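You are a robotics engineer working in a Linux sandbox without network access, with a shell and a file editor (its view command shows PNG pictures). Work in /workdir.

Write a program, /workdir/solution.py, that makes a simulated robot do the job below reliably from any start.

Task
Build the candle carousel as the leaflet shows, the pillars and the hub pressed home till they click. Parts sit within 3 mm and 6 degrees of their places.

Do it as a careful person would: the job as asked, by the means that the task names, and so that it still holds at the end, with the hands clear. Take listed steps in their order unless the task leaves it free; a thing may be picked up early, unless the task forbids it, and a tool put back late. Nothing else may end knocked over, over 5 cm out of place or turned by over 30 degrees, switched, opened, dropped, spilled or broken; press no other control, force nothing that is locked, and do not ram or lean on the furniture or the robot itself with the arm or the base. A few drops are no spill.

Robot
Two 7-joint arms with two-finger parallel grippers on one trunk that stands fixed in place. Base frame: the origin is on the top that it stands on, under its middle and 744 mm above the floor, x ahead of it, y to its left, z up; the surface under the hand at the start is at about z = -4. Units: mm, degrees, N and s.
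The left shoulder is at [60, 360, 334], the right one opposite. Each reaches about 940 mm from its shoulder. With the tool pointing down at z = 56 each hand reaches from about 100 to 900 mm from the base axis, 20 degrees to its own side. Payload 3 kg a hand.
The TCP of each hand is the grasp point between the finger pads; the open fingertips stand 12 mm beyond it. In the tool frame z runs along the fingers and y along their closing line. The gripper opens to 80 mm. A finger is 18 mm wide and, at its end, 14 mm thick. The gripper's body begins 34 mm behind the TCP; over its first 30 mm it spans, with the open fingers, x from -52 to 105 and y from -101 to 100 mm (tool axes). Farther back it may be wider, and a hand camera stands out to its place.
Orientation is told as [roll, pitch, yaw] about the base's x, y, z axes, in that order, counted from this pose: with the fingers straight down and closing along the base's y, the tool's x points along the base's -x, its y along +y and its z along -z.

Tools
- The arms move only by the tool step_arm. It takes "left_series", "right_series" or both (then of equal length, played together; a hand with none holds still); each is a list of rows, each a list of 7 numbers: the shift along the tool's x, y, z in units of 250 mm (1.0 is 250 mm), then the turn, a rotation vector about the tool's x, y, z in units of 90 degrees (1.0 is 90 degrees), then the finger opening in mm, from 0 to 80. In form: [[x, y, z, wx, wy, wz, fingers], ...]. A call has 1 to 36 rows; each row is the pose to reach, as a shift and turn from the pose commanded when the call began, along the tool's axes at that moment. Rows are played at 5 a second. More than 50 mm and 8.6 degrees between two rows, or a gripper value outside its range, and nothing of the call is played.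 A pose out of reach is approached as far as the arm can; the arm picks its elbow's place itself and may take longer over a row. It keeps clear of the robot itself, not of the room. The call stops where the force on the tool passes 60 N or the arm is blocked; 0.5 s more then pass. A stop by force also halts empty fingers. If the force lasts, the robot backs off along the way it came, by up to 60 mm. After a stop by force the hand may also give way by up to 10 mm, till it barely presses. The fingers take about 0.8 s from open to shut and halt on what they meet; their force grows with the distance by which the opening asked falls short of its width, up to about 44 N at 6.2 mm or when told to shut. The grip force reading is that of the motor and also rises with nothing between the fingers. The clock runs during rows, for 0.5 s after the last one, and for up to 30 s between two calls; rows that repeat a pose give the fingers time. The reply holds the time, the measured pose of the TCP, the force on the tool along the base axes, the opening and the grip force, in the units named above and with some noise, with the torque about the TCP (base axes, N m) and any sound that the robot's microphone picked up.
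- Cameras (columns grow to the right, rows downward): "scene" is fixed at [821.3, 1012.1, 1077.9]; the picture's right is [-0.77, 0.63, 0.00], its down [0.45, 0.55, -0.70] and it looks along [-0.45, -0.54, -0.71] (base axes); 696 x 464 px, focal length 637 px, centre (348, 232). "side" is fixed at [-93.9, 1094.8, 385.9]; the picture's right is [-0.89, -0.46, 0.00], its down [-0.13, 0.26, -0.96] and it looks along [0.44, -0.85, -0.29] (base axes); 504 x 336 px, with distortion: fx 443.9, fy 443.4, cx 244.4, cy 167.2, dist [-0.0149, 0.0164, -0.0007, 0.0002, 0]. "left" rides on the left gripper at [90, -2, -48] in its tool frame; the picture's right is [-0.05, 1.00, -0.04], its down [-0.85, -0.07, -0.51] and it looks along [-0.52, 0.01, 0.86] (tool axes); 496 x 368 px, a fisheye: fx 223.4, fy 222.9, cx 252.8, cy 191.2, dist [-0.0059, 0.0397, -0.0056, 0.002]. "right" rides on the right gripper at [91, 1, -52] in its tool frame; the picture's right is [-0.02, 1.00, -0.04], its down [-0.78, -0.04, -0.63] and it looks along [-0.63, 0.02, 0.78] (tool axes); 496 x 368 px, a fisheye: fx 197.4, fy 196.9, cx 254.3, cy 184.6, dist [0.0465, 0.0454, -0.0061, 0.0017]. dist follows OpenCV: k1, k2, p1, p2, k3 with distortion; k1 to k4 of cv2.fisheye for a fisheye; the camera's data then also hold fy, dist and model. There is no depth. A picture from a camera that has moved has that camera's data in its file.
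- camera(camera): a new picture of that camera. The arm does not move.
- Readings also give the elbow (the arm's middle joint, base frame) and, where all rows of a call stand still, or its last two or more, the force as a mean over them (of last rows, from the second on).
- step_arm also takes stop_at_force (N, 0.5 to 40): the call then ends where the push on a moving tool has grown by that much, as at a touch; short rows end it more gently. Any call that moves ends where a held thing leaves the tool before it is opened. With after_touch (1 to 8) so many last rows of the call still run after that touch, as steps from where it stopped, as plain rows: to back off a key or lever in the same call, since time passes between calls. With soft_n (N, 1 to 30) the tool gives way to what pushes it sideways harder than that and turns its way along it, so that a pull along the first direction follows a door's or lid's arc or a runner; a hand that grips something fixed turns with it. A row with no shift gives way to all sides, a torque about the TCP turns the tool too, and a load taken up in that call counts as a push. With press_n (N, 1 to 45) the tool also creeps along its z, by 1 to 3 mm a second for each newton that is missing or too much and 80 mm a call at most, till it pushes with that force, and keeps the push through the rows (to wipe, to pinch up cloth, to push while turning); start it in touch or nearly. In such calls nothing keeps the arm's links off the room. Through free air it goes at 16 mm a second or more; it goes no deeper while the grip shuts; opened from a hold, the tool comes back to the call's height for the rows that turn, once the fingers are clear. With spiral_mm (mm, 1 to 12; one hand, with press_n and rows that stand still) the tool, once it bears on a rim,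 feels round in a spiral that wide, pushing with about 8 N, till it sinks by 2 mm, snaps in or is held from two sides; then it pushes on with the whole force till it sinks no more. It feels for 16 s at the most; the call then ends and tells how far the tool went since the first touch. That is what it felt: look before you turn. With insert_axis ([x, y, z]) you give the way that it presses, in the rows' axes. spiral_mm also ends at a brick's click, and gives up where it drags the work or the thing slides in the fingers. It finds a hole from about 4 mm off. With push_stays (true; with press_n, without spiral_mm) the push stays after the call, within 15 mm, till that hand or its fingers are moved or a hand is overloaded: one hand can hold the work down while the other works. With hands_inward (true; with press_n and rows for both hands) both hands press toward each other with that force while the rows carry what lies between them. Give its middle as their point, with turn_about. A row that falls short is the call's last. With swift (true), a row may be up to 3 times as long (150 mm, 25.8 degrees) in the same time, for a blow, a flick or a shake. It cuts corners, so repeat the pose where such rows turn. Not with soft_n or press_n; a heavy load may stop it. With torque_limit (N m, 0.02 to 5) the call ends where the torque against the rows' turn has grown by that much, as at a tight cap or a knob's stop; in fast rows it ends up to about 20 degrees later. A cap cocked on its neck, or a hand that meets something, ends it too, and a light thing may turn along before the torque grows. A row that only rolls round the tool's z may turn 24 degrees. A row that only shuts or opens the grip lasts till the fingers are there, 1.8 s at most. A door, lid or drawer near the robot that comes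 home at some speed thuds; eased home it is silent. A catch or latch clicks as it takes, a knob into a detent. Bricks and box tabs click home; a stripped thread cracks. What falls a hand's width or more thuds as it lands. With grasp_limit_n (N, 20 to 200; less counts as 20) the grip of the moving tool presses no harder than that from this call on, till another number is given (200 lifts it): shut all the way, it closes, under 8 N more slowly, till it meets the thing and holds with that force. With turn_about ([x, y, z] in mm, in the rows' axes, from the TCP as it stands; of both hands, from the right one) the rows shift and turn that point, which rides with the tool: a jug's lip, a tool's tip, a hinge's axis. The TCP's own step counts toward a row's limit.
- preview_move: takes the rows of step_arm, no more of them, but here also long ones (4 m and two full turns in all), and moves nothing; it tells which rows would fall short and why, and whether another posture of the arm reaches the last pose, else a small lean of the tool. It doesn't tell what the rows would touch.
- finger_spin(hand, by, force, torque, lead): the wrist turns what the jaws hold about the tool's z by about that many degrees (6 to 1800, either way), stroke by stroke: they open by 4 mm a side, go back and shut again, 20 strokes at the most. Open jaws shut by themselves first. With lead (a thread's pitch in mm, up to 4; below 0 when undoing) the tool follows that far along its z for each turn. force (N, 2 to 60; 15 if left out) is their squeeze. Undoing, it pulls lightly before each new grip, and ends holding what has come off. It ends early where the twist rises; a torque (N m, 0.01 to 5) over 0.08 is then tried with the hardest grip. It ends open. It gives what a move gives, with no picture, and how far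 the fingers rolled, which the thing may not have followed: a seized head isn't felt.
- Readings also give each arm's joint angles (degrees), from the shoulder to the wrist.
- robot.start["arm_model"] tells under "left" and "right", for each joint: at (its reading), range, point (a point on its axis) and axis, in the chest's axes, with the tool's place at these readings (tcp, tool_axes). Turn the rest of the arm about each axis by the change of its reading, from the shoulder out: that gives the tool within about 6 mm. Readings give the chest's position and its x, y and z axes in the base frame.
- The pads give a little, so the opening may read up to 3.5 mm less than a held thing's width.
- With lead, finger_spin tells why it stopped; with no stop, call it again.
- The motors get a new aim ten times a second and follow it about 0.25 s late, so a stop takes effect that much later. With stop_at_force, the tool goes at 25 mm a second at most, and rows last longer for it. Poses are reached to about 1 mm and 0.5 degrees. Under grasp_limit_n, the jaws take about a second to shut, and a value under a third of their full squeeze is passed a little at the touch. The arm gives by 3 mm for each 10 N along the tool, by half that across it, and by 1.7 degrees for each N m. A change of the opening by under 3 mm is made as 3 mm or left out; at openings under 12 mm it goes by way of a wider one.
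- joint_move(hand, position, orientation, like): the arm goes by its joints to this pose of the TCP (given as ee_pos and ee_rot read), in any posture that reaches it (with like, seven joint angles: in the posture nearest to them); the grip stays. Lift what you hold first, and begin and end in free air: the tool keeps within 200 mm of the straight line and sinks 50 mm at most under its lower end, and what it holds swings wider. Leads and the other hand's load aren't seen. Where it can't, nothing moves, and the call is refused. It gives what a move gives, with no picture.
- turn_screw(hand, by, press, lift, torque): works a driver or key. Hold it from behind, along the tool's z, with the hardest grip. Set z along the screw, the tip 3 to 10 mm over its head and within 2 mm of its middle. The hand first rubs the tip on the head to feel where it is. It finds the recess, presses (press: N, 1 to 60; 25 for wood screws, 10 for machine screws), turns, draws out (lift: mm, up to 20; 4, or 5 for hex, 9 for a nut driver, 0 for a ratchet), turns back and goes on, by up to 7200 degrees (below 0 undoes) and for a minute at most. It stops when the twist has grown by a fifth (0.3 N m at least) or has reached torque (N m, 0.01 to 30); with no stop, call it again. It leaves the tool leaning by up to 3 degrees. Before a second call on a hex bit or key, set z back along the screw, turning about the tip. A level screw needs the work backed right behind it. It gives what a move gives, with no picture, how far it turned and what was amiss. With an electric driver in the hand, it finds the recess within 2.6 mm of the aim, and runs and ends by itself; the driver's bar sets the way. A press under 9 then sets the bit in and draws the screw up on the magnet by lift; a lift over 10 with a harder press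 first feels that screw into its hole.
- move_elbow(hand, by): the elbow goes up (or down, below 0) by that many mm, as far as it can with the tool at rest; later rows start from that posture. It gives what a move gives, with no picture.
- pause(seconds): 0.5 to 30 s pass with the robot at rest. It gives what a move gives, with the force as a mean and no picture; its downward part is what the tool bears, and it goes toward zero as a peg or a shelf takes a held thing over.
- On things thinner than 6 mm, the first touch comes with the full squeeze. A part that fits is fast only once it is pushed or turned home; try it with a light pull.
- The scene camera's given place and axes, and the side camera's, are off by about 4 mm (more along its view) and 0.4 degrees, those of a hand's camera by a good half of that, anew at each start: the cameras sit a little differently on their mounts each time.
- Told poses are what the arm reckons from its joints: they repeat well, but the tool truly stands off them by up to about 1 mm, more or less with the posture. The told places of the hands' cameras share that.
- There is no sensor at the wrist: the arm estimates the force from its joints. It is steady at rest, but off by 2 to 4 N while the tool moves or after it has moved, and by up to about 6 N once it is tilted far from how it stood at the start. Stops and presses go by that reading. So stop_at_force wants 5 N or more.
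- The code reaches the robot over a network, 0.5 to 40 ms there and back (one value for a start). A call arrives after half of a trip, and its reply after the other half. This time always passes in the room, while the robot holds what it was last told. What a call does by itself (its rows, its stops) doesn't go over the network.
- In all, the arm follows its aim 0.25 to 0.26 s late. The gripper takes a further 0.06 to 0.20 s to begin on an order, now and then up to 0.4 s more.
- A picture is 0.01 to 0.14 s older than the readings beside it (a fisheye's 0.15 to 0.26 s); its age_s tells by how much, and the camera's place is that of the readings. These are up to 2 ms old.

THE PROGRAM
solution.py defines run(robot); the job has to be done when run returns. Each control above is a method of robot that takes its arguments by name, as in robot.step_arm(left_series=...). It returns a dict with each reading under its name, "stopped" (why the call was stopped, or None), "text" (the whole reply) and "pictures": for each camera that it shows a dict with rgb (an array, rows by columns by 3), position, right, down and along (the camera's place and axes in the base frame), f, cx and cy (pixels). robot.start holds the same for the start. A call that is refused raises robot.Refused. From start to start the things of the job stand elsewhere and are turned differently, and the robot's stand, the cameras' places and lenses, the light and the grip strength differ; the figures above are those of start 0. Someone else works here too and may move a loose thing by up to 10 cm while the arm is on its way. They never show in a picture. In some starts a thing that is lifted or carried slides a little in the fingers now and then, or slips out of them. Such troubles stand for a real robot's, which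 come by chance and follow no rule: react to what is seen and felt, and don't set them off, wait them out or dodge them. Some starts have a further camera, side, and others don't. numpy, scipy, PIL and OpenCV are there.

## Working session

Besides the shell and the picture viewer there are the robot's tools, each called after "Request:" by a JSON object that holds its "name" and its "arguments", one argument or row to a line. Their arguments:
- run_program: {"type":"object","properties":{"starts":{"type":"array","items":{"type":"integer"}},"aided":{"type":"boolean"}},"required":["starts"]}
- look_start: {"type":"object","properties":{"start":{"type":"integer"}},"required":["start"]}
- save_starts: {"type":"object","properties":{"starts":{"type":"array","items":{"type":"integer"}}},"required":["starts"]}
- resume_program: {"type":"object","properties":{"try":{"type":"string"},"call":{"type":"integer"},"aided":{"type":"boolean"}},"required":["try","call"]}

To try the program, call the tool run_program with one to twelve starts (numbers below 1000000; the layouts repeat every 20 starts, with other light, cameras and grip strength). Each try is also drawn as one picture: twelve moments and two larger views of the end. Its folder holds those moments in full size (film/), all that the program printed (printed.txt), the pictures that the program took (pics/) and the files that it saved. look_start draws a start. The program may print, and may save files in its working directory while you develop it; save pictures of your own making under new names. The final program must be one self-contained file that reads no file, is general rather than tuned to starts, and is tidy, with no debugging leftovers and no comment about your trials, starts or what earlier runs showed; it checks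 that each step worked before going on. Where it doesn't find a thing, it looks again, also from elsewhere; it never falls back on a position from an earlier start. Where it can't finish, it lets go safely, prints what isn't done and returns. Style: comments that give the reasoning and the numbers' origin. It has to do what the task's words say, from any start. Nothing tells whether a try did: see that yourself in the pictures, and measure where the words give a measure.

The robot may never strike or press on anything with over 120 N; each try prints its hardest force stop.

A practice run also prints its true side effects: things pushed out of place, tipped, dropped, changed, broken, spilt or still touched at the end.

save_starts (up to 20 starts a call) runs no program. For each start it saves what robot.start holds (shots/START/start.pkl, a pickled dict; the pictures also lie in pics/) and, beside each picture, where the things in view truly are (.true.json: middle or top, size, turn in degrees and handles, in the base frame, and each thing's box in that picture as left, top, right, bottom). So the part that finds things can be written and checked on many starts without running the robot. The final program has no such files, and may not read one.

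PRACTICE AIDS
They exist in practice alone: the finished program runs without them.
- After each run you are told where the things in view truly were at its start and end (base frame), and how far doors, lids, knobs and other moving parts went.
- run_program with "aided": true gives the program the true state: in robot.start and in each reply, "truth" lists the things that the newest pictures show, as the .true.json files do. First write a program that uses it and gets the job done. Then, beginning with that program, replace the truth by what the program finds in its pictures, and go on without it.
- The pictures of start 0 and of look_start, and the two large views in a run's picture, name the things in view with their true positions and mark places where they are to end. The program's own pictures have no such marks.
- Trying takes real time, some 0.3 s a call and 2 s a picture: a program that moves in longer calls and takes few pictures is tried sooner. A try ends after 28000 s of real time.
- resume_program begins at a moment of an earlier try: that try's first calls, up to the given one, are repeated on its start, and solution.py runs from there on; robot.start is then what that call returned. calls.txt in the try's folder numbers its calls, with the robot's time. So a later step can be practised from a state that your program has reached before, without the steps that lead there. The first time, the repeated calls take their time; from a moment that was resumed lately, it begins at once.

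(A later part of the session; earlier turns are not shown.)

```bash
cd /workdir && cat src/g_world.py
```

```text
# ---------------------------------------------------------------------------
# What is known of the table: every thing's pose, found in pictures
# ---------------------------------------------------------------------------
TRAY_FLOOR = 4.8  # above the table
RIM_TOP, RACK_TOP = 16.0, 27.0  # of the trays and their racks; near them only the fingers go lower
RACKED = ("spindle", "candle", "pillar", "vane")  # they stand in the holes of racks
THREADED = ("disc", "crown", "hub")  # they go over the spindle
RACK = Shape(rod("brown", 12, 0, RACK_TOP))  # what hides their feet
CLUTTER_SPAN = 150  # a tilted gripper's body reaches about this far from the part that it takes
TALLEST = 240.0  # the spindle in its bearing; the leaflet is higher only far back
# How many there are of each. They are sought in this order: the bold ones explain their colours first.
COUNTS = {"base": 1, "leaflet": 1, "disc": 1, "crown": 1, "hub": 1, "vane": 6, "pillar": 3, "tree": 1, "candle": 3,
          "toadstool": 1, "bell": 1, "spindle": 1, "tray": 1}
FLAT = ("base", "leaflet", "tray")  # they stand on the table itself and are never lifted
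# After this turn about its axis a thing looks the same. The others are round.
PERIODS = {"base": 120, "crown": 120, "hub": 60, "disc": 360, "vane": 360, "leaflet": 360, "tray": 360, "block": 90}
TABLE = vec(360, 0, 0), (280, 780)  # middle and half sides of what the arms can reach
SEEN = 0.55  # things that are there agree with their outline by 0.7 or more, look-alikes by under 0.5


class Thing:
    """It lies loose (no parent), is held (an arm) or is mounted on another thing."""

    def __init__(self, kind, shape, T, lost=False):
        self.kind, self.shape = kind, shape
        self.parent, self.local, self.seat = None, T, None
        self.lost = lost  # it has left the pose that is kept here
        self.stages = []  # the sockets on which it has been put down to be gripped anew
        self.doubts = 0  # how often it was taken for gone and found in its place
        self.clutter = np.zeros((0, 3))  # points on the low things around it, once it has left its own place

    @property
    def pose(self):
        return self.local if self.parent is None else self.parent.pose @ self.local

    @pose.setter
    def pose(self, T):
        self.local = T if self.parent is None else inverse(self.parent.pose) @ T

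    @property
    def middle(self):
        return apply(self.pose, self.shape.middle)

    def attach(self, parent, seat=None):
        T = self.pose
        self.parent, self.seat = parent, seat
        self.pose = T

    @property
    def is_lost(self):
        return self.lost or (isinstance(self.parent, Thing) and self.parent.is_lost)

    @property
    def skin(self):
        return apply(self.pose, self.shape.skin)


def nearest(views, point, count=3):
    shown = [view for view in views if view.shows(view.pixels(point))]
    return sorted(shown, key=lambda view: norm(view.eye - point))[:count]


def likeliest(sightings):
    return max(sightings, key=lambda seen: seen.agreement)


def shows_spindle(views, T):
    """Any straight edge fits the spindle's outline, so its colours must show too: a brass collar on a grey rod."""
    def shows(view):
        brass = likeness(View.sample(view.tint, view.pixels(collar)), PAINT["brass"]).max() > 0.5
        return brass and np.median(norm(View.sample(view.tint, view.pixels(shaft))[:, :2])) < 0.1

    collar = apply(T, grid(range(-4, 5, 2), range(-4, 5, 2), range(24, 31)))
    shaft = apply(T, grid([0], [0], range(40, 170)))
    return np.mean([shows(view) for view in views]) > 0.6


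class World:
    def __init__(self):
        self.things = []
        self.table = -4.0  # as the task says; the base then tells it better
        self.surveyed = False
        self.right_edge = 0.0  # the table reaches at least to this y
        self.failures = []  # tool poses at which something went wrong
        self.shapes = {}
        self.resize(0.96)

    @property
    def floor(self):
        """Up to this height there may be things that aren't known."""
        tops = [thing.skin[:, 2].max() if thing.parent else self.table + TRAY_FLOOR + thing.shape.skin[:, 2].max()
                for thing in self.things if thing.is_lost]
        return max([self.table + (TRAY_FLOOR if self.surveyed else TALLEST), *tops])

    def resize(self, scale):
        self.scale = scale
        self.shapes.update({kind: Shape(solids, scale) for kind, solids in SOLIDS.items() if kind != "leaflet"})
        for thing in self.things:
            thing.shape = self.shapes[thing.kind]

    def all(self, kind):
        return [thing for thing in self.things if thing.kind == kind]

    def the(self, kind):
        if not self.all(kind):
            raise Failed(f"the {kind} was not found")
        return self.all(kind)[0]

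    def resting(self, without=()):
        """The things whose places are known and that no hand holds."""
        return [thing for thing in self.things if thing not in without and not thing.is_lost
                and (thing.parent is None or isinstance(thing.parent, Thing))]

    def on_tray(self):
        """The loose parts that lie on the right tray."""
        tray = self.the("tray")
        return [thing for thing in self.resting() if thing.parent is None and thing.kind not in FLAT
                and tray.shape.distance(apply(inverse(tray.pose), [thing.middle]) * (1, 1, 0) + UP)[0] < 0]

    def solids(self, without=()):
        return [(thing.shape, thing.pose) for thing in self.resting(without)]

    def obstacles(self, without=()):
        """Balls (x, y, z, radius) that cover the things."""
        balls = [np.zeros((0, 4))]
        steadied = any(crown.seat for crown in self.all("crown"))
        for thing in self.resting(without):
            points, radius = thing.shape.skin, 0
            if thing.kind == "leaflet":
                sheet = apply(SHEET, grid([0], range(-207, 208, 18), range(0, 300, 17)))
                points, radius = np.vstack([sheet, grid(range(0, 200, 18), (-207, 207), [0])]) * thing.shape.scale, 8
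            elif thing.kind == "spindle" and thing.seat and not steadied:
                radius = 0.015 * points[:, 2]  # it wobbles in its bearing
            balls.append(np.c_[apply(thing.pose, points), np.zeros(len(points)) + radius])
        return np.vstack(balls)

    def stances(self, kind):
        """The poses, over the origin, in which this kind of thing is laid out."""
        foot = 0 if kind in FLAT else {"crown": 11, "vane": 13.2}.get(kind, TRAY_FLOOR)  # on rests, in a rack
        lean = {"spindle": 2.5, "vane": 2}.get(kind, 0)  # the play in their holes
        if kind in ("leaflet", "tray"):
            yaws = range(-40, 41, 4)
        elif kind in PERIODS:
            yaws = range(0, PERIODS[kind], 10 if kind in ("disc", "hub") else 6)
        else:
            yaws = range(0, 360, 30) if lean else [0]
        return [pose(UP * (self.table + foot), turn(UP * yaw) @ turn((0, lean, 0))) for yaw in yaws]

    def tumbles(self, kind):
        """The poses, over the origin, in which it may lie after a fall: on the table, on a thing or over an edge."""
        shape, poses = self.shapes[kind], []
        rests = shape.rests
        if kind not in ("vane", "crown"):  # the others look the same however far they have rolled
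            rests = {round(3 * down[2]): down for down in rests}.values()
        beds = [(0, ground) for ground in (3, 14, 26, 38)] + [(slope, 3) for slope in (-3.5, -2, -1, 1, 2, 3.5)]
        for down, (slope, ground) in product(rests, beds):
            axes = turn_onto(down + 1e-6, -UP)
            length = axes[:, 0 if kind == "vane" else 2]
            axes = turn(unit(np.cross(length + 1e-3, UP)) * slope * min(550 / shape.radius, 15)) @ axes
            T = pose((*-(axes @ shape.middle)[:2], self.table + ground - (shape.skin @ axes[2]).min()), axes)
            poses += [upright((0, 0, 0), yaw) @ T for yaw in range(0, 360, 6)]
        return poses

    def is_fallen(self, kind, T):
        return kind not in FLAT and (lean_of(T) > 7 or abs(T[2, 3] - self.stances(kind)[0][2, 3]) > 7)

    def sight_loose(self, kind, views, guess, without=(), reach=5.0):
        shape = self.shapes[kind]
        middle = apply(guess, shape.middle)
        views = nearest(views, middle, 6 if kind == "leaflet" else 3) or views[-2:]
        lean, guesses = 3 if kind in ("spindle", "vane") else 0.5, [guess]
        doubt, others = (6, 6, 2, lean, lean, 10 * (kind in PERIODS)), self.solids(without)
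        if kind == "crown" or self.is_fallen(kind, guess):  # the crown often lies askew on its rests
            doubt, reach = (6, 6, 6, 9, 9, doubt[5]), 1.6 * reach
            if kind in ("pillar", "candle") and lean_of(guess) > 45 and middle[2] < self.table + 80:
                guesses.append(guess @ pose(2 * shape.middle, turn((180, 0, 0))))  # it looks much alike end for end
        elif kind in RACKED:
            others.append((RACK, pose((*guess[:2, 3], self.table))))
            if kind == "spindle":
                guesses.append(best_lean(shape, views, apply(guess, RACK_TOP * UP), RACK_TOP, others))
        elif kind in ("leaflet", "tray"):
            doubt, reach = (15, 15, 0, 0, 0, 6), 3 * reach
        elif kind == "base":
            doubt = (6, 6, 3, 0, 0, 10)
        about = pose(middle, guess[:3, :3])
        return likeliest(Sighting([(shape, np.eye(4))], views, T, doubt, others, about, reach) for T in guesses)

    def is_free(self, shape, T):
        """Whether a shape can be at T without reaching into a known thing; the tray's holes aren't known."""
        for other, place in self.solids(self.all("tray")) if shape is not self.shapes["tray"] else []:
            if norm(apply(place, other.middle) - apply(T, shape.middle)) < other.radius + shape.radius:
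                for a, b, into in ((shape, other, inverse(place) @ T), (other, shape, inverse(T) @ place)):
                    if b.distance(apply(into, [point for point, _ in a.core])).min() < -1:
                        return False
        return True

    def search(self, kind, views, centre, span, count=1, fallen=False):
        """Up to count sightings, near centre, of things of this kind that aren't known yet."""
        shape, found, tried = self.shapes[kind], [], 0
        if kind == "spindle" and not fallen:
            return self.search_spindle(views, centre, span)
        for guess in likely_places(shape, views, self.tumbles(kind) if fallen else self.stances(kind), centre, span):
            if not self.is_free(shape, guess):
                continue
            if fallen or kind in SPOTS:  # their patches of colour place them only to a centimetre
                middle, doubt = apply(guess, shape.middle), (4, 4, 4, 6, 6, 6) if fallen else (6, 6, 0, 0, 0, 0)
                guess = hunt(shape, nearest(views, middle), guess, doubt, pose(middle), self.solids())
            seen = self.sight_loose(kind, views, guess)
            if 0.3 < seen.agreement < 0.8:
                seen = self.sight_loose(kind, views, seen.pose)
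            if kind == "disc" and seen.agreement > 0.3:  # only the colours of its spots tell these turns apart
                seen = likeliest(self.sight_loose(kind, views, seen.pose @ upright((0, 0, 0), yaw))
                                 for yaw in (0, 120, 240))
            if seen.agreement > SEEN and self.is_free(shape, seen.pose):
                if kind != "spindle" or shows_spindle([line.view for line in seen.lines], seen.pose):
                    found.append(seen)
            found.sort(key=lambda seen: -seen.agreement)
            middles = [apply(seen.pose, shape.middle) for seen in found]
            found = [seen for k, seen in enumerate(found)
                     if all(norm(middles[k] - better) > (30 if kind == "vane" else 12) for better in middles[:k])]
            tried += 1
            if tried > (3 if kind in FLAT else 20) + count or sum(seen.agreement > 0.75 for seen in found) >= count:
                break
        return found[:count]

    def add_missing(self, views, kinds=COUNTS, least=SEEN):
        """Seeks all over the table what hasn't been found yet; tells whether all is known then."""
        for kind in kinds:
            missing = COUNTS[kind] - len(self.all(kind))
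            if missing:
                found = self.search_leaflet(views) if kind == "leaflet" else self.search(kind, views, *TABLE, missing)
                self.things += [Thing(kind, self.shapes[kind], seen.pose) for seen in found
                                if seen.agreement > least or kind in ("spindle", *FLAT)]
        return all(len(self.all(kind)) == COUNTS[kind] for kind in kinds)

    def search_spindle(self, views, centre, span):
        """Steel may be as grey as the table, so the spindle is sought where its block seems to be."""
        found = []
        for block in self.search("block", views, centre, span, 3):
            seen = self.sight_loose("spindle", views, block.pose)
            found += [(2 * block.agreement + seen.agreement, seen)] if seen.agreement > 0.35 else []
        return [max(found, key=lambda pair: pair[0])[1]] if found else []

    def search_leaflet(self, views):
        """It stands behind the base, and its size varies apart from that of the parts."""
        found, behind = [], self.the("base").middle + (330, 0, 0)
        for size in (0.97, 1.0, 1.03, 0.94, 1.06, 0.91, 1.09):
            self.shapes["leaflet"] = shape = Shape(SOLIDS["leaflet"], size)
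            found += [(seen, shape) for seen in self.search("leaflet", views, behind, 260)]
            if any(seen.agreement > 0.8 for seen, _ in found):
                break
        if not found:
            return []
        seen, self.shapes["leaflet"] = max(found, key=lambda pair: pair[0].agreement)
        return [seen]

    def clutter(self, views, centre):
        """Points on the racks, rests and rims around centre: where all views show brown, or a tray's green ends."""
        steps, points = np.arange(-CLUTTER_SPAN, CLUTTER_SPAN + 1, 2.5), []
        for height in (RIM_TOP - 2, RACK_TOP - 4):
            cells = (grid(steps, steps, [height]) + (*centre[:2], self.table)).reshape(len(steps), -1, 3)
            counts = np.zeros((3, *cells.shape[:2]))
            for view in nearest(views, centre, 4):
                pixels = view.pixels(cells)
                bare = view.shows(pixels) & view.sees_past(view.load + self.solids(self.all("tray")), cells)
                painted = [likeness(View.sample(view.tint, pixels), PAINT[paint]) > 0.3 for paint in ("brown", "tray")]
                counts += ndimage.binary_erosion(bare) & [bare, *painted]
            seen, brown, green = counts
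            table = ndimage.binary_opening((seen > 0) & (brown + green == 0), iterations=3)
            rim = (green == seen) & ndimage.binary_dilation(table, iterations=3) & (height < RIM_TOP)
            points.append(cells[(seen > 0) & (rim | (brown == seen))])
        return np.vstack(points)

    def may_meet_rack(self, thing, points):
        """Whether the low ones of these points may be near a rack; racks are known only from a thing's clutter."""
        low = points[points[:, 2] < self.table + RACK_TOP + 14, :2]
        if not len(thing.clutter) or (np.abs(low - thing.middle[:2]) > CLUTTER_SPAN).any():
            return True
        return (cdist(low, thing.clutter[thing.clutter[:, 2] > self.table + RIM_TOP, :2]) < 14).any()

    def is_gone(self, thing, view):
        """Whether the view shows plainly that a thing is no longer where it was."""
        if norm(thing.middle - view.eye) > 420 or thing.doubts > 1 or thing.parent or thing.kind == "leaflet":
            return False
        line = Outline(view, thing.shape, thing.pose, self.solids([thing]) + view.load)
        if len(line.points) < max(15, 0.4 * line.whole):
            return False
        scores, count = line.scores(moved_copies(thing.pose, grid(range(-4, 5), range(-4, 5), [0])), count=50)
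        return scores.max() < 0.3 * count

    def rack_has_risen(self, thing, start, before, after):
        """Whether a part that was lifted from start jams in its rack, whose picture then has moved with it."""
        top = grid(range(-40, 41, 2), range(-40, 41, 2), [RACK_TOP]) + (*start[:2, 3], self.table)
        free, looks = True, []
        for view, T, points in ((before, start, top), (after, thing.pose, top),
                                (after, thing.pose, apply(thing.pose @ inverse(start), top))):
            free &= view.sees_past([(thing.shape, T)], points)
            looks.append(View.sample(view.tint, view.pixels(points)))
        stayed, risen = (norm(look - looks[0])[free].sum() for look in looks[1:])
        return risen < 0.55 * stayed  # the tray's floor, which shows around a small rack, brings the two closer

    def sight_mounted(self, thing, views):
        """The base, or a part on it, together with the parts that are fixed to that one."""
        fixed = [other for other in self.things if other.parent is thing
                 and (thing.kind in ("disc", "hub") or other.kind == "pillar")]
        members = [(thing.shape, np.eye(4))] + [(other.shape, other.local) for other in fixed]
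        others = self.solids([thing, *fixed])
        if thing.kind == "base":
            return Sighting(members, views, thing.pose, (6, 6, 0.1, 0, 0, 5), others, reach=5)
        if thing.kind == "spindle":  # it leans in its bearing
            guesses = thing.pose, thing.seat.pose, best_lean(thing.shape, views, thing.seat.pose[:3, 3], 0, others)
            return likeliest(Sighting(members, views, T, (1, 1, 0.5, 2, 2, 0), others, reach=7) for T in guesses)
        # The play in its seat is small, so each fit starts from the seat's middle.
        guess = pose(thing.seat.pose[:3, 3], thing.pose[:3, :3])
        doubt = (1.5, 1.5, 1, 2, 2, 6 * (thing.kind in PERIODS))
        seen = Sighting(members, views, guess, doubt, others, reach=5)
        if thing.kind in ("disc", "hub") and seen.agreement < 0.8:  # they spin freely, so every turn is tried
            def score(yaw):
                T = guess @ upright((0, 0, 0), yaw)
                found = [Outline(view, shape, T, others + view.load, 5, offset).scores(T[None], 4)
                         for shape, offset in members]
                return sum(score[0] for score, _ in found) / (3 + sum(count for _, count in found)) - abs(yaw) / 2000
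            view = max(views, key=lambda view: sum(len(line.points) for line in seen.lines if line.view is view))
            spun = Sighting(members, views, guess @ upright((0, 0, 0), max(range(-180, 180, 6), key=score)),
                            doubt, others, reach=5)
            if spun.agreement > seen.agreement + 0.05:
                return spun
        return seen
```

```bash
cd /workdir && cat src/h_arm.py src/j_survey.py
```

```text
# ---------------------------------------------------------------------------
# An arm: its readings, its clearance from things, and moves that keep that clearance
# ---------------------------------------------------------------------------
CAMERA_POST = np.array([(20, 0, 40, 65), (-20, 0, 200, 45), (-60, 0, 360, 45)], float)  # between the shoulders
BERTH = 50  # the robot lets its arms come no closer to each other
WRIST_BERTH = 270  # nor a wrist to the other shoulder
GAZE = unit(vec(-0.4, 0, 1))  # along it, in the tool's frame, the camera looks well past the fingers
TRAVEL_GAP = 22  # kept from everything on the way, where the path is known less well than at its ends


class Arm:
    def __init__(self, robot, name, world):
        self.robot, self.name, self.world = robot, name, world
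        self.side = 1 if name == "left" else -1
        self.other = None
        self.rest = pose((240, 690 * self.side, 470), tool_axes(60 * self.side))  # out of the other arm's way
        start = robot.start
        chest = pose(start["chest position"], np.array(start["chest axes"], float).T)
        self.chain = Chain(start["arm_model"][name], chest)
        self.read(start)
        self.opening, self.heard = 80.0, set()
        self.known_width = 0.0  # the opening when the held part was last seen
        self.camera = Camera(start["pictures"][name], self.pose)
        self.refused = False  # since the last arrival, the robot has found no way to some point
        self.barred = np.zeros((0, 4))  # a ball round that point
        self._hands = {}

    def read(self, reply):
        axes = Rotation.from_euler("xyz", reply[self.name + "_ee_rot"], degrees=True).as_matrix()
        self.pose = pose(reply[self.name + "_ee_pos"], axes @ FINGERS_DOWN)
        self.joints = vec(*reply[self.name + "_joint angles"])
        self.force = vec(*reply[self.name + "_wrist_force"])
        self.width = reply[self.name + "_gripper_width"]

    def call(self, control, **arguments):
        try:
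            reply = getattr(self.robot, control)(**arguments)
        except self.robot.Refused as refusal:
            raise Refused(f"{control} was refused: {refusal}") from None
        self.read(reply)
        self.other.read(reply)
        self.heard |= set(re.findall("[a-z]+", str(reply.get("heard", ""))))
        holder = self.other if self.other.held else self
        thing = holder.held
        # The thinnest part, the spindle, reads 3.5 to 6 mm, and the fingers may shut on it when another part leaves.
        if thing and holder.width < (8 if thing.kind in THREADED else 2):
            thing.attach(None)
            thing.lost, thing.stages = True, []
            holder.grip(holder.known_width + 4)
            raise Slipped(f"the {thing.kind} left the fingers")
        return reply

    @property
    def held(self):
        return next((thing for thing in self.world.things if thing.parent is self), None)

    @property
    def has_slid(self):
        return self.held and abs(self.width - self.known_width) > 1

    def look(self):
        self.call("pause", seconds=0.5)  # a picture is up to 0.26 s older than its readings
        view = View(self.camera, self.robot.camera(camera=self.name)["pictures"][self.name], self.width)
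        view.load = self.riders(self.pose)[1:] + [(finger_shape(self.other.width), self.other.pose)]
        return view

    def line(self, path, speed=150.0, dwell=0, **options):
        """Moves straight to a pose, or through a list of them, at speed (mm/s), then stands for dwell rows."""
        stops = [np.eye(4), *(inverse(self.pose) @ np.reshape(path, (-1, 4, 4)))]
        rows = []
        for A, B in zip(stops, stops[1:]):
            count = max(5 * norm((B - A)[:3, 3]) / speed, norm(turn_of(A[:3, :3].T @ B[:3, :3])) / 8)
            count = int(np.clip(np.ceil(count), 1, (36 - dwell) // (len(stops) - 1)))
            poses = [between(A, B, (k + 1) / count) for k in range(count)]
            rows += [np.r_[T[:3, 3] / 250, turn_of(T[:3, :3]) / 90, self.opening].tolist() for T in poses]
        return self.call("step_arm", **{self.name + "_series": rows + rows[-1:] * dwell}, **options)

    def move(self, path, speed=150.0):
        """A move through free air."""
        self.expect_arrival(self.line(path, speed), np.reshape(path, (-1, 4, 4))[-1])

    def expect_arrival(self, reply, goal):
        if reply["stopped"] or norm((goal - self.pose)[:3, 3]) > 6:
            self.call("pause", seconds=1)  # emptied fingers need this long to show it
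            if not self.has_slid:
                raise Failed(f"the {self.name} arm stopped: {reply['stopped'] or 'out of reach'}")
        if self.has_slid:
            raise Changed(f"the {self.held.kind} slid in the fingers")

    def feel(self, goal, speed=25.0, force=7):
        """A slow straight move that ends at a touch; tells by how many mm it fell short.

        The force reading is off by up to 4 N in motion, so a touch counts only if it comes again in its place.
        """
        for _ in range(4):
            before = self.pose
            if not self.line(goal, speed, stop_at_force=force)["stopped"] or norm((self.pose - before)[:3, 3]) < 1.5:
                break
        return norm((goal - self.pose)[:3, 3])

    def settle(self, goal, carried=np.eye(4)):
        """Brings a frame that rides on the tool to goal, mending what the joints' friction leaves over."""
        free = self.force
        self.move(goal @ inverse(carried), 100)
        for _ in range(3):
            miss = goal[:3, 3] - (self.pose @ carried)[:3, 3]
            if (norm(miss[:2]) < 0.25 and abs(miss[2]) < 0.6) or norm(self.force - free) > 9:
                break
            self.move(shifted(self.pose, miss))

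    def grip(self, opening, **options):
        opening = float(np.clip(opening, 0, 80))
        if opening != self.opening:
            self.opening = opening
            self.line(self.pose, dwell=1, **options)

    def hand(self, opening):
        key = round(opening), *self.camera.mount[:3, 3].round()
        if key not in self._hands:
            self._hands[key] = hand_shape(key[0], vec(*key[1:]))
        return self._hands[key]

    def links(self, joints):
        """Balls that cover the forearm and the wrist."""
        tool, points, axes = self.chain.forward(joints)
        elbow, wrist, cheek = points[3], points[4], points[4] - 75 * axes[5]
        balls = [(*elbow, 85), (*wrist, 75), (*cheek, 62), (*apply(tool, (0, 0, -215)), 62)]
        return np.array(balls + [(*(elbow + share * (cheek - elbow)), 70) for share in (0.25, 0.5, 0.75)])

    def fixtures(self, without=()):
        """Balls that cover the things, the post and the shoulders."""
        columns = [(*arm.chain.shoulder[:2], z, radius + berth) for arm, berth in ((self, 0), (self.other, BERTH))
                   for z, radius in ((30, 85), (110, 75), (190, 75), (arm.chain.shoulder[2], 100))]
        return np.vstack([self.world.obstacles(without), CAMERA_POST, columns])

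    def surroundings(self):
        """Balls that cover all that this arm must keep off: the fixtures and the other arm."""
        hand = apply(self.other.pose, self.other.hand(80).skin[::6])
        other = np.vstack([self.other.links(self.other.joints), np.c_[hand, np.zeros(len(hand))]])
        load = self.other.held.skin if self.other.held else np.zeros((0, 3))
        return np.vstack([self.fixtures(), self.barred, other + (0, 0, 0, BERTH), np.c_[load, np.zeros(len(load))]])

    def gap(self, shape, T, balls):
        """How far a shape at T stays from the balls, up to 30 mm."""
        near = balls[norm(balls[:, :3] - apply(T, shape.middle)) - balls[:, 3] < shape.radius + 30]
        centres, big = apply(inverse(T), near[:, :3]), near[:, 3] > 30
        distance = shape.distance(centres)
        if big.any():  # that bound is too low so far from the shape
            distance[big] = cdist(centres[big], shape.skin).min(1)
        return (distance - near[:, 3]).min(initial=30)

    def link_gap(self, joints, balls):
        links = self.links(joints)
        gaps = (cdist(links[:, :3], balls[:, :3]) - balls[:, 3]).min(1)
        return min((np.minimum(gaps, links[:, 2] - self.world.table) - links[:, 3]).min(),
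                   norm(links[1, :3] - self.other.chain.shoulder) - WRIST_BERTH)

    def riders(self, tool):
        return [(self.hand(self.width), tool)] + ([(self.held.shape, tool @ self.held.local)] if self.held else [])

    def laden(self, shape, local):
        """A stand-in for this arm, for working out its ways before it has taken a part."""
        twin = copy(self)
        twin.riders = lambda tool: [*self.riders(tool), (shape, tool @ local)]
        return twin

    def room(self, tool, balls):
        """How far the hand and what it holds stay from the balls and above what isn't known."""
        return min(min(self.gap(shape, T, balls), apply(T, shape.skin)[:, 2].min() - self.world.floor)
                   for shape, T in self.riders(tool))

    def rooms(self, tool, balls):
        """How far they stay from the things, and from the robot, whose balls are the big ones."""
        return vec(*(min(self.gap(shape, T, balls[(balls[:, 3] > 30) == big]) for shape, T in self.riders(tool))
                     for big in (False, True)))

    def is_clear(self, joints, balls):
        return self.room(self.chain.forward(joints)[0], balls) > TRAVEL_GAP and self.link_gap(joints, balls) > 5

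    def can_step(self, goal):
        """Whether a short straight move to goal is free and within reach."""
        joints, balls = self.chain.solve(goal, self.joints), self.surroundings()
        return (self.chain.is_easy(joints) and self.link_gap(joints, balls) > 5
                and all(self.room(between(self.pose, goal, share), balls) > 8 for share in (0.25, 0.5, 0.75, 1)))

    def ways_up(self, joints, balls):
        """Yields the ways from this posture up into clear air, as (tool poses, last posture).

        They bend aside where they must, first of all away from a shoulder, which bulges and folds the elbow.
        """
        path = [self.chain.forward(joints)[0]]
        outward = bearing(min((path[0][:3, 3] - arm.chain.shoulder for arm in (self, self.other)), key=norm))
        room = self.rooms(path[0], balls)
        for _ in range(10):
            if self.is_clear(joints, balls):
                yield path, joints
            for angle, aside in [(0, 0), *product((0, 180, 90, -90, 45, -45), (15, 35))]:
                T = shifted(path[-1], polar(aside, outward + angle, 40))
                higher, needed = self.chain.solve(T, joints), np.minimum(8, room if aside else room - 4)
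                if (self.chain.is_easy(higher) and self.link_gap(higher, balls) > min(0, self.link_gap(joints, balls))
                        and all((self.rooms(between(path[-1], T, share), balls) > needed).all()
                                for share in ((0.33, 0.67, 1) if aside else (1,)))):
                    break
            else:
                return
            path, joints = [*path, T], higher

    def can_leave(self, joints, balls):
        """Whether a way up leads as high as most things reach."""
        return any(path[-1][2, 3] > self.world.table + 200 for path, _ in self.ways_up(joints, balls))

    def route(self, start, posture):
        """The lowest way between postures: (path up, postures before and after crossing over, path down), or None."""
        balls = self.surroundings()
        pairs = product(self.ways_up(start, balls), self.ways_up(posture, balls))
        for (up, first), (down, last) in sorted(pairs, key=lambda pair: np.hypot(len(pair[0][0]), len(pair[1][0]))):
            shares = np.linspace(0, 1, 3 + int(np.abs((last - first) * (2, 2, 2, 2, 1, 1, 0.5)).max() / 4))
            if all(self.is_clear(first + share * (last - first), balls) for share in [*shares[3::4], *shares]):
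                return up[1:], first, last, down[-2::-1]
        return None

    def climb(self):
        """Backs out of a tight spot step by step, each toward the most room; tells whether the hand has moved.

        Upward and along the fingers it may leave the elbow to the robot; sideways it goes only in an easy posture.
        """
        def merit(way):
            room = np.min([self.rooms(shifted(self.pose, far * way), balls) for far in (13, 27, 40)], axis=0)
            joints = self.chain.solve(shifted(self.pose, 40 * way), self.joints)
            easy = (self.chain.is_easy(joints)
                    and self.link_gap(joints, balls) > min(0, self.link_gap(self.joints, balls)))
            if (room < needed).any() or not (easy or any(way is other for other in ways[:2])):
                return -np.inf
            return room.sum() + 20 * way[2] + (easy and 40 + 40 * self.can_leave(joints, balls))

        balls, start = self.surroundings(), self.pose
        needed = np.minimum(3, self.rooms(start, balls) - 4)
        for _ in range(8):
            ways = [UP, -self.pose[:3, 2], *(unit(polar(1, angle, 0.2)) for angle in range(0, 360, 45))]
            if self.can_leave(self.joints, balls) or merit(way := max(ways, key=merit)) == -np.inf:
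                break
            self.move(shifted(self.pose, 40 * way), 100)
        return norm((self.pose - start)[:3, 3]) > 10

    def travel(self, posture, route=None):
        """Rises as far as needed, crosses over by the joints and comes down to the posture."""
        route = route or self.route(self.joints, posture) or (self.climb() and self.route(self.joints, posture))
        if not route:
            # A detour with the hand high up and far out, where it has room to turn.
            via = (self.joints + posture) / 2
            via[1:6] = -10, 0, 100, 0, 90
            first, route = self.route(self.joints, via), self.route(via, posture)
            if not (first and route):
                if not len(self.barred):
                    raise Failed(f"the {self.name} arm has no free way")
                self.barred = self.barred[:0]
                return self.travel(posture)
            self.travel(via, first)
        up, first, last, down = route
        if up:
            self.move(up, 210)
            if np.abs(self.joints - first).max() > 25:  # the robot has put its elbow elsewhere
                return self.travel(posture)
        # Short legs keep the robot's own path close to the one that was checked.
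        first = self.joints
        legs = 1 + int(np.abs((last - first) * (1, 1, 1, 1, 1, 1, 0.5)).max() / 80)
        for leg in range(1, legs + 1):
            self.swing(first + (last - first) * leg / legs)
        self.refused, self.barred = False, self.barred[:0]
        if down:
            self.move(down)

    def swing(self, joints):
        T = self.chain.forward(joints)[0]
        angles = Rotation.from_matrix(T[:3, :3] @ FINGERS_DOWN).as_euler("xyz", degrees=True)
        try:
            reply = self.call("joint_move", hand=self.name, position=T[:3, 3].tolist(),
                              orientation=angles.tolist(), like=joints.tolist())
        except Refused:
            if self.refused:  # there is no better way, so the tool is led along this one row by row
                return self.move([self.chain.forward(on)[0] for on in np.linspace(self.joints, joints, 7)[1:]])
            self.refused, self.barred = True, vec(*T[:3, 3], 40)[None]
            raise
        self.expect_arrival(reply, T)

    @property
    def is_parked(self):
        return norm(self.rest[:3, 3] - self.pose[:3, 3]) < 30

    def park(self):
        if not self.is_parked:
            self.travel(self.chain.postures(self.rest)[0])

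    def viewpoint(self, eye, yaw, tilt):
        """The tool's pose that brings the camera to eye."""
        axes = tool_axes(yaw, tilt)
        return pose(eye - axes @ self.camera.mount[:3, 3], axes)

    def look_from(self, choices):
        """A view from the first of these tool poses that can be reached, else None."""
        balls = self.surroundings()
        for goal in choices:
            for posture in self.chain.postures(goal)[:1] if self.room(goal, balls) > TRAVEL_GAP else []:
                route = self.is_clear(posture, balls) and self.route(self.joints, posture)
                if route:
                    self.travel(posture, route)
                    return self.look()
        return None

    def look_past(self, distance):
        """Views from both sides of where the hand stands, past what it holds."""
        here, views = self.pose, []
        ahead = bearing(here[:3, 1]) - 90
        for side in (-1, 1):
            choices = (shifted(here, polar(distance, ahead + side * angle, up))
                       for up in (0, 15) for angle in (60, 90, 30))
            aside = next(filter(self.can_step, choices), None)
            if aside is not None:
                self.move(aside)
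                views.append(self.look())
                self.move(here)
        return views

    def look_at(self, point, distances, turns):
        """A view of a point, from the first distance and (yaw, tilt) of the hand that can be reached, as a list."""
        view = self.look_from(self.viewpoint(point - far * (tool_axes(*turned) @ GAZE), *turned)
                              for far, turned in product(distances, turns))
        return [view] if view else []

    def look_around(self, point, distance=260.0, sides=(-50, 50)):
        """Views of a point from above, one from each side of the line from the shoulder."""
        heading, views = bearing(point - self.chain.shoulder), []
        for side in sides:
            turns = [(heading + share * side, tilt) for share, tilt in ((1, 0), (1.7, 0), (1, 15), (0.5, 40))]
            views += self.look_at(point, distance + vec(0, 70, 150, 250), turns)
        return views

    def look_across(self, point):
        """A view from the side, under the other hand, after which this arm parks again."""
        facing = bearing(self.chain.shoulder - point)  # tilted at this yaw, the fingers point away from the shoulder
        # The other hand's wrist, 50 mm in radius and 100 mm behind its TCP, hides what it holds from some sides.
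        turns = [turned for turned in product(facing - self.side * vec(40, 70, 10, 100, -30), (80, 95, 60))
                 if angle_between(tool_axes(*turned) @ GAZE, self.other.pose[:3, 2]) > 28]
        views = self.look_at(point, (230, 290, 360), turns)
        self.park()
        return views


# ---------------------------------------------------------------------------
# Keeping the picture of the table true: the first survey, and the search for what has moved
# ---------------------------------------------------------------------------
class Lookout:
    def __init__(self, world, arms):
        self.world, self.arms = world, arms

    def sweep(self, arm, x=350, height=365):
        """Views of this arm's half of the table; tilted by 30 degrees, its camera looks straight down."""
        arm.other.park()
        views = [arm.look_from(arm.viewpoint(vec(x + ahead, y * arm.side, height + up), 0, tilt)
                               for up in (0, 60, 160) for ahead, tilt in ((0, 30), (50, 30), (0, 15)))
                 for y in (540, 370, 200, 30)]
        return [view for view in views if view]

    def survey(self):
        """Finds every thing, the table's height, the parts' scale and the cameras' true places."""
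        world, views = self.world, []
        # The arm that stands farther out has the freer way.
        for arm in sorted(self.arms, key=lambda arm: -arm.side * arm.pose[1, 3]):
            arm.park()
        for arm in self.arms:
            own = self.sweep(arm)
            arm.camera.gains = np.median([white_balance(view.raw) for view in own], axis=0)
            for view in own:
                view.balance()
            find_pads(arm.camera, own)
            views += own
        for x, least in ((250, 0.68), (480, 0.64), (None, 0.6)):  # doubtful finds wait for more views
            if (world.all("base") or self.find_base(views)) and world.add_missing(views, least=least):
                break
            if x:
                views += [view for arm in self.arms[::-1] for view in self.sweep(arm, x)]
        for kind, count in COUNTS.items():  # what is still missing may have fallen over, or moved between the views
            for _ in range(count - len(world.all(kind))):
                if kind in FLAT:
                    raise Missing(f"the {kind} was not found")
                world.things.append(Thing(kind, world.shapes[kind], world.the("base").pose, lost=True))
        self.find_lost(self.arms[0])
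        world.surveyed, world.right_edge = True, world.the("tray").skin[:, 1].min() - 200
        for arm, size_doubt in zip(self.arms[::-1], (0.02, 0.001)):
            self.calibrate_camera(arm, size_doubt)
        for thing in world.things:
            seen = world.sight_loose(thing.kind, views, thing.pose, [thing])
            if thing.kind != "base" and seen.agreement > SEEN:
                thing.pose = seen.pose

    def find_base(self, views):
        """The sizes vary by some percent, so several are tried."""
        world = self.world
        for scale in (0.96, 0.93, 0.99, 0.90, 1.02):
            world.resize(scale)
            if world.add_missing(views, ["base"]):
                base = world.the("base")
                for arm in self.arms:
                    own = nearest([view for view in views if view.camera is arm.camera], base.middle)
                    self.adopt(*calibrate(arm.camera, own, base.shape, base.pose, 0.03))
                return True
        return False

    def adopt(self, base_pose, size):
        self.world.the("base").pose = base_pose
        self.world.table = base_pose[2, 3]
        self.world.resize(self.world.scale * size)

    def calibrate_camera(self, arm, size_doubt):
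        """Close views of the bare base, from both sides and with the fingers at several openings."""
        world, base = self.world, self.world.the("base")
        arm.other.park()
        for _ in range(3):
            heading, views = bearing(base.middle - arm.chain.shoulder), []
            for yaw, tilt, height, opening in ((-90, 0, 104, 80), (0, 40, 134, 50), (0, 0, 84, 20), (90, 0, 104, 80)):
                arm.grip(opening)
                view = arm.look_from(pose(base.pose[:3, 3] + polar(15, heading + yaw + swing, height + up),
                                          tool_axes(heading + yaw + swing, tilt + more))
                                     for up in (0, 40, 90, 160) for more in (0, 20, -20) for swing in (0, 25, -25))
                if view and self.follow_moves(arm, view):
                    break
                views += [view] if view else []
            else:
                for _ in range(2):
                    self.adopt(*calibrate(arm.camera, views, base.shape, base.pose, size_doubt, world.solids([base])))
                return
        raise Failed("the base does not stay in its place")

    def follow_moves(self, arm, view):
        """Finds again whatever the view shows to have left its place; tells whether the arm went to look."""
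        gone = [thing for thing in self.world.things if self.world.is_gone(thing, view)]
        for thing in gone:
            print(f"The {thing.kind} is not where it was.")
            thing.lost = True
        if gone:
            self.find_lost(arm)
        return bool(gone)

    def watch(self, arm):
        """A view in which all things are where they were."""
        view = arm.look()
        if self.follow_moves(arm, view):
            raise Changed("something was moved")
        return view

    def find_lost(self, arm):
        """Seeks each lost thing under its last place, from more and more sides, and then all over the table."""
        for thing in [thing for thing in self.world.things if thing.lost]:
            views, last = [], vec(*thing.middle[:2], self.world.table + 20)
            arm.other.park()
            for sides, span, least in (((-50, 50), 150, 0.72), ((0, 100), 250, 0.68)):
                views += arm.look_around(last, sides=sides)
                if views and self.locate(thing, views, last, span, least):
                    break
            else:
                for x, least in ((350, 0.65), (230, 0.6), (480, SEEN)):
                    views += self.sweep(arm.other, x) + self.sweep(arm, x)
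                    if self.locate(thing, views, *TABLE, least):
                        break
                else:
                    raise Missing(f"the {thing.kind} was not found")

    def locate(self, thing, views, centre, span, least):
        """Tells whether the views show the lost thing, standing or fallen, with at least this agreement."""
        world = self.world
        guesses = [thing.pose]
        if thing.kind in ("pillar", "candle"):  # their holes let them lean by up to some 12 degrees
            guesses.append(hunt(thing.shape, views[:4], thing.pose, (2, 2, 1, 8, 8, 0), thing.pose @ pose(12 * UP)))
        elif thing.kind in SPOTS:  # it may stand on the disc, beside its peg
            guesses += [hunt(thing.shape, views[:4], shifted(thing.pose, aside), (5, 5, 2, 2, 2, 0), pose(thing.middle))
                        for aside in grid((-12, 0, 12), (-12, 0, 12), [0])]
        seen = likeliest([*(world.sight_loose(thing.kind, views, T) for T in guesses),
                          *world.search(thing.kind, views, centre, span)])
        if thing.kind not in FLAT and seen.agreement < 0.8:
            seen = likeliest([seen, *world.search(thing.kind, views, centre, span, fallen=True)])
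        if seen.agreement > least:
            T = seen.pose
            if thing.kind == "base":  # of the turns that look alike, the nearest keeps the mounted parts right
                T = T @ upright((0, 0, 0), -120 * round((bearing(T[:3, 0]) - bearing(thing.pose[:3, 0])) / 120))
                T[2, 3] = world.table
            thing.doubts += norm(T[:3, 3] - thing.pose[:3, 3]) < 5
            thing.pose, thing.lost = T, False
            thing.clutter = world.clutter(views, thing.middle)
        return not thing.lost
```

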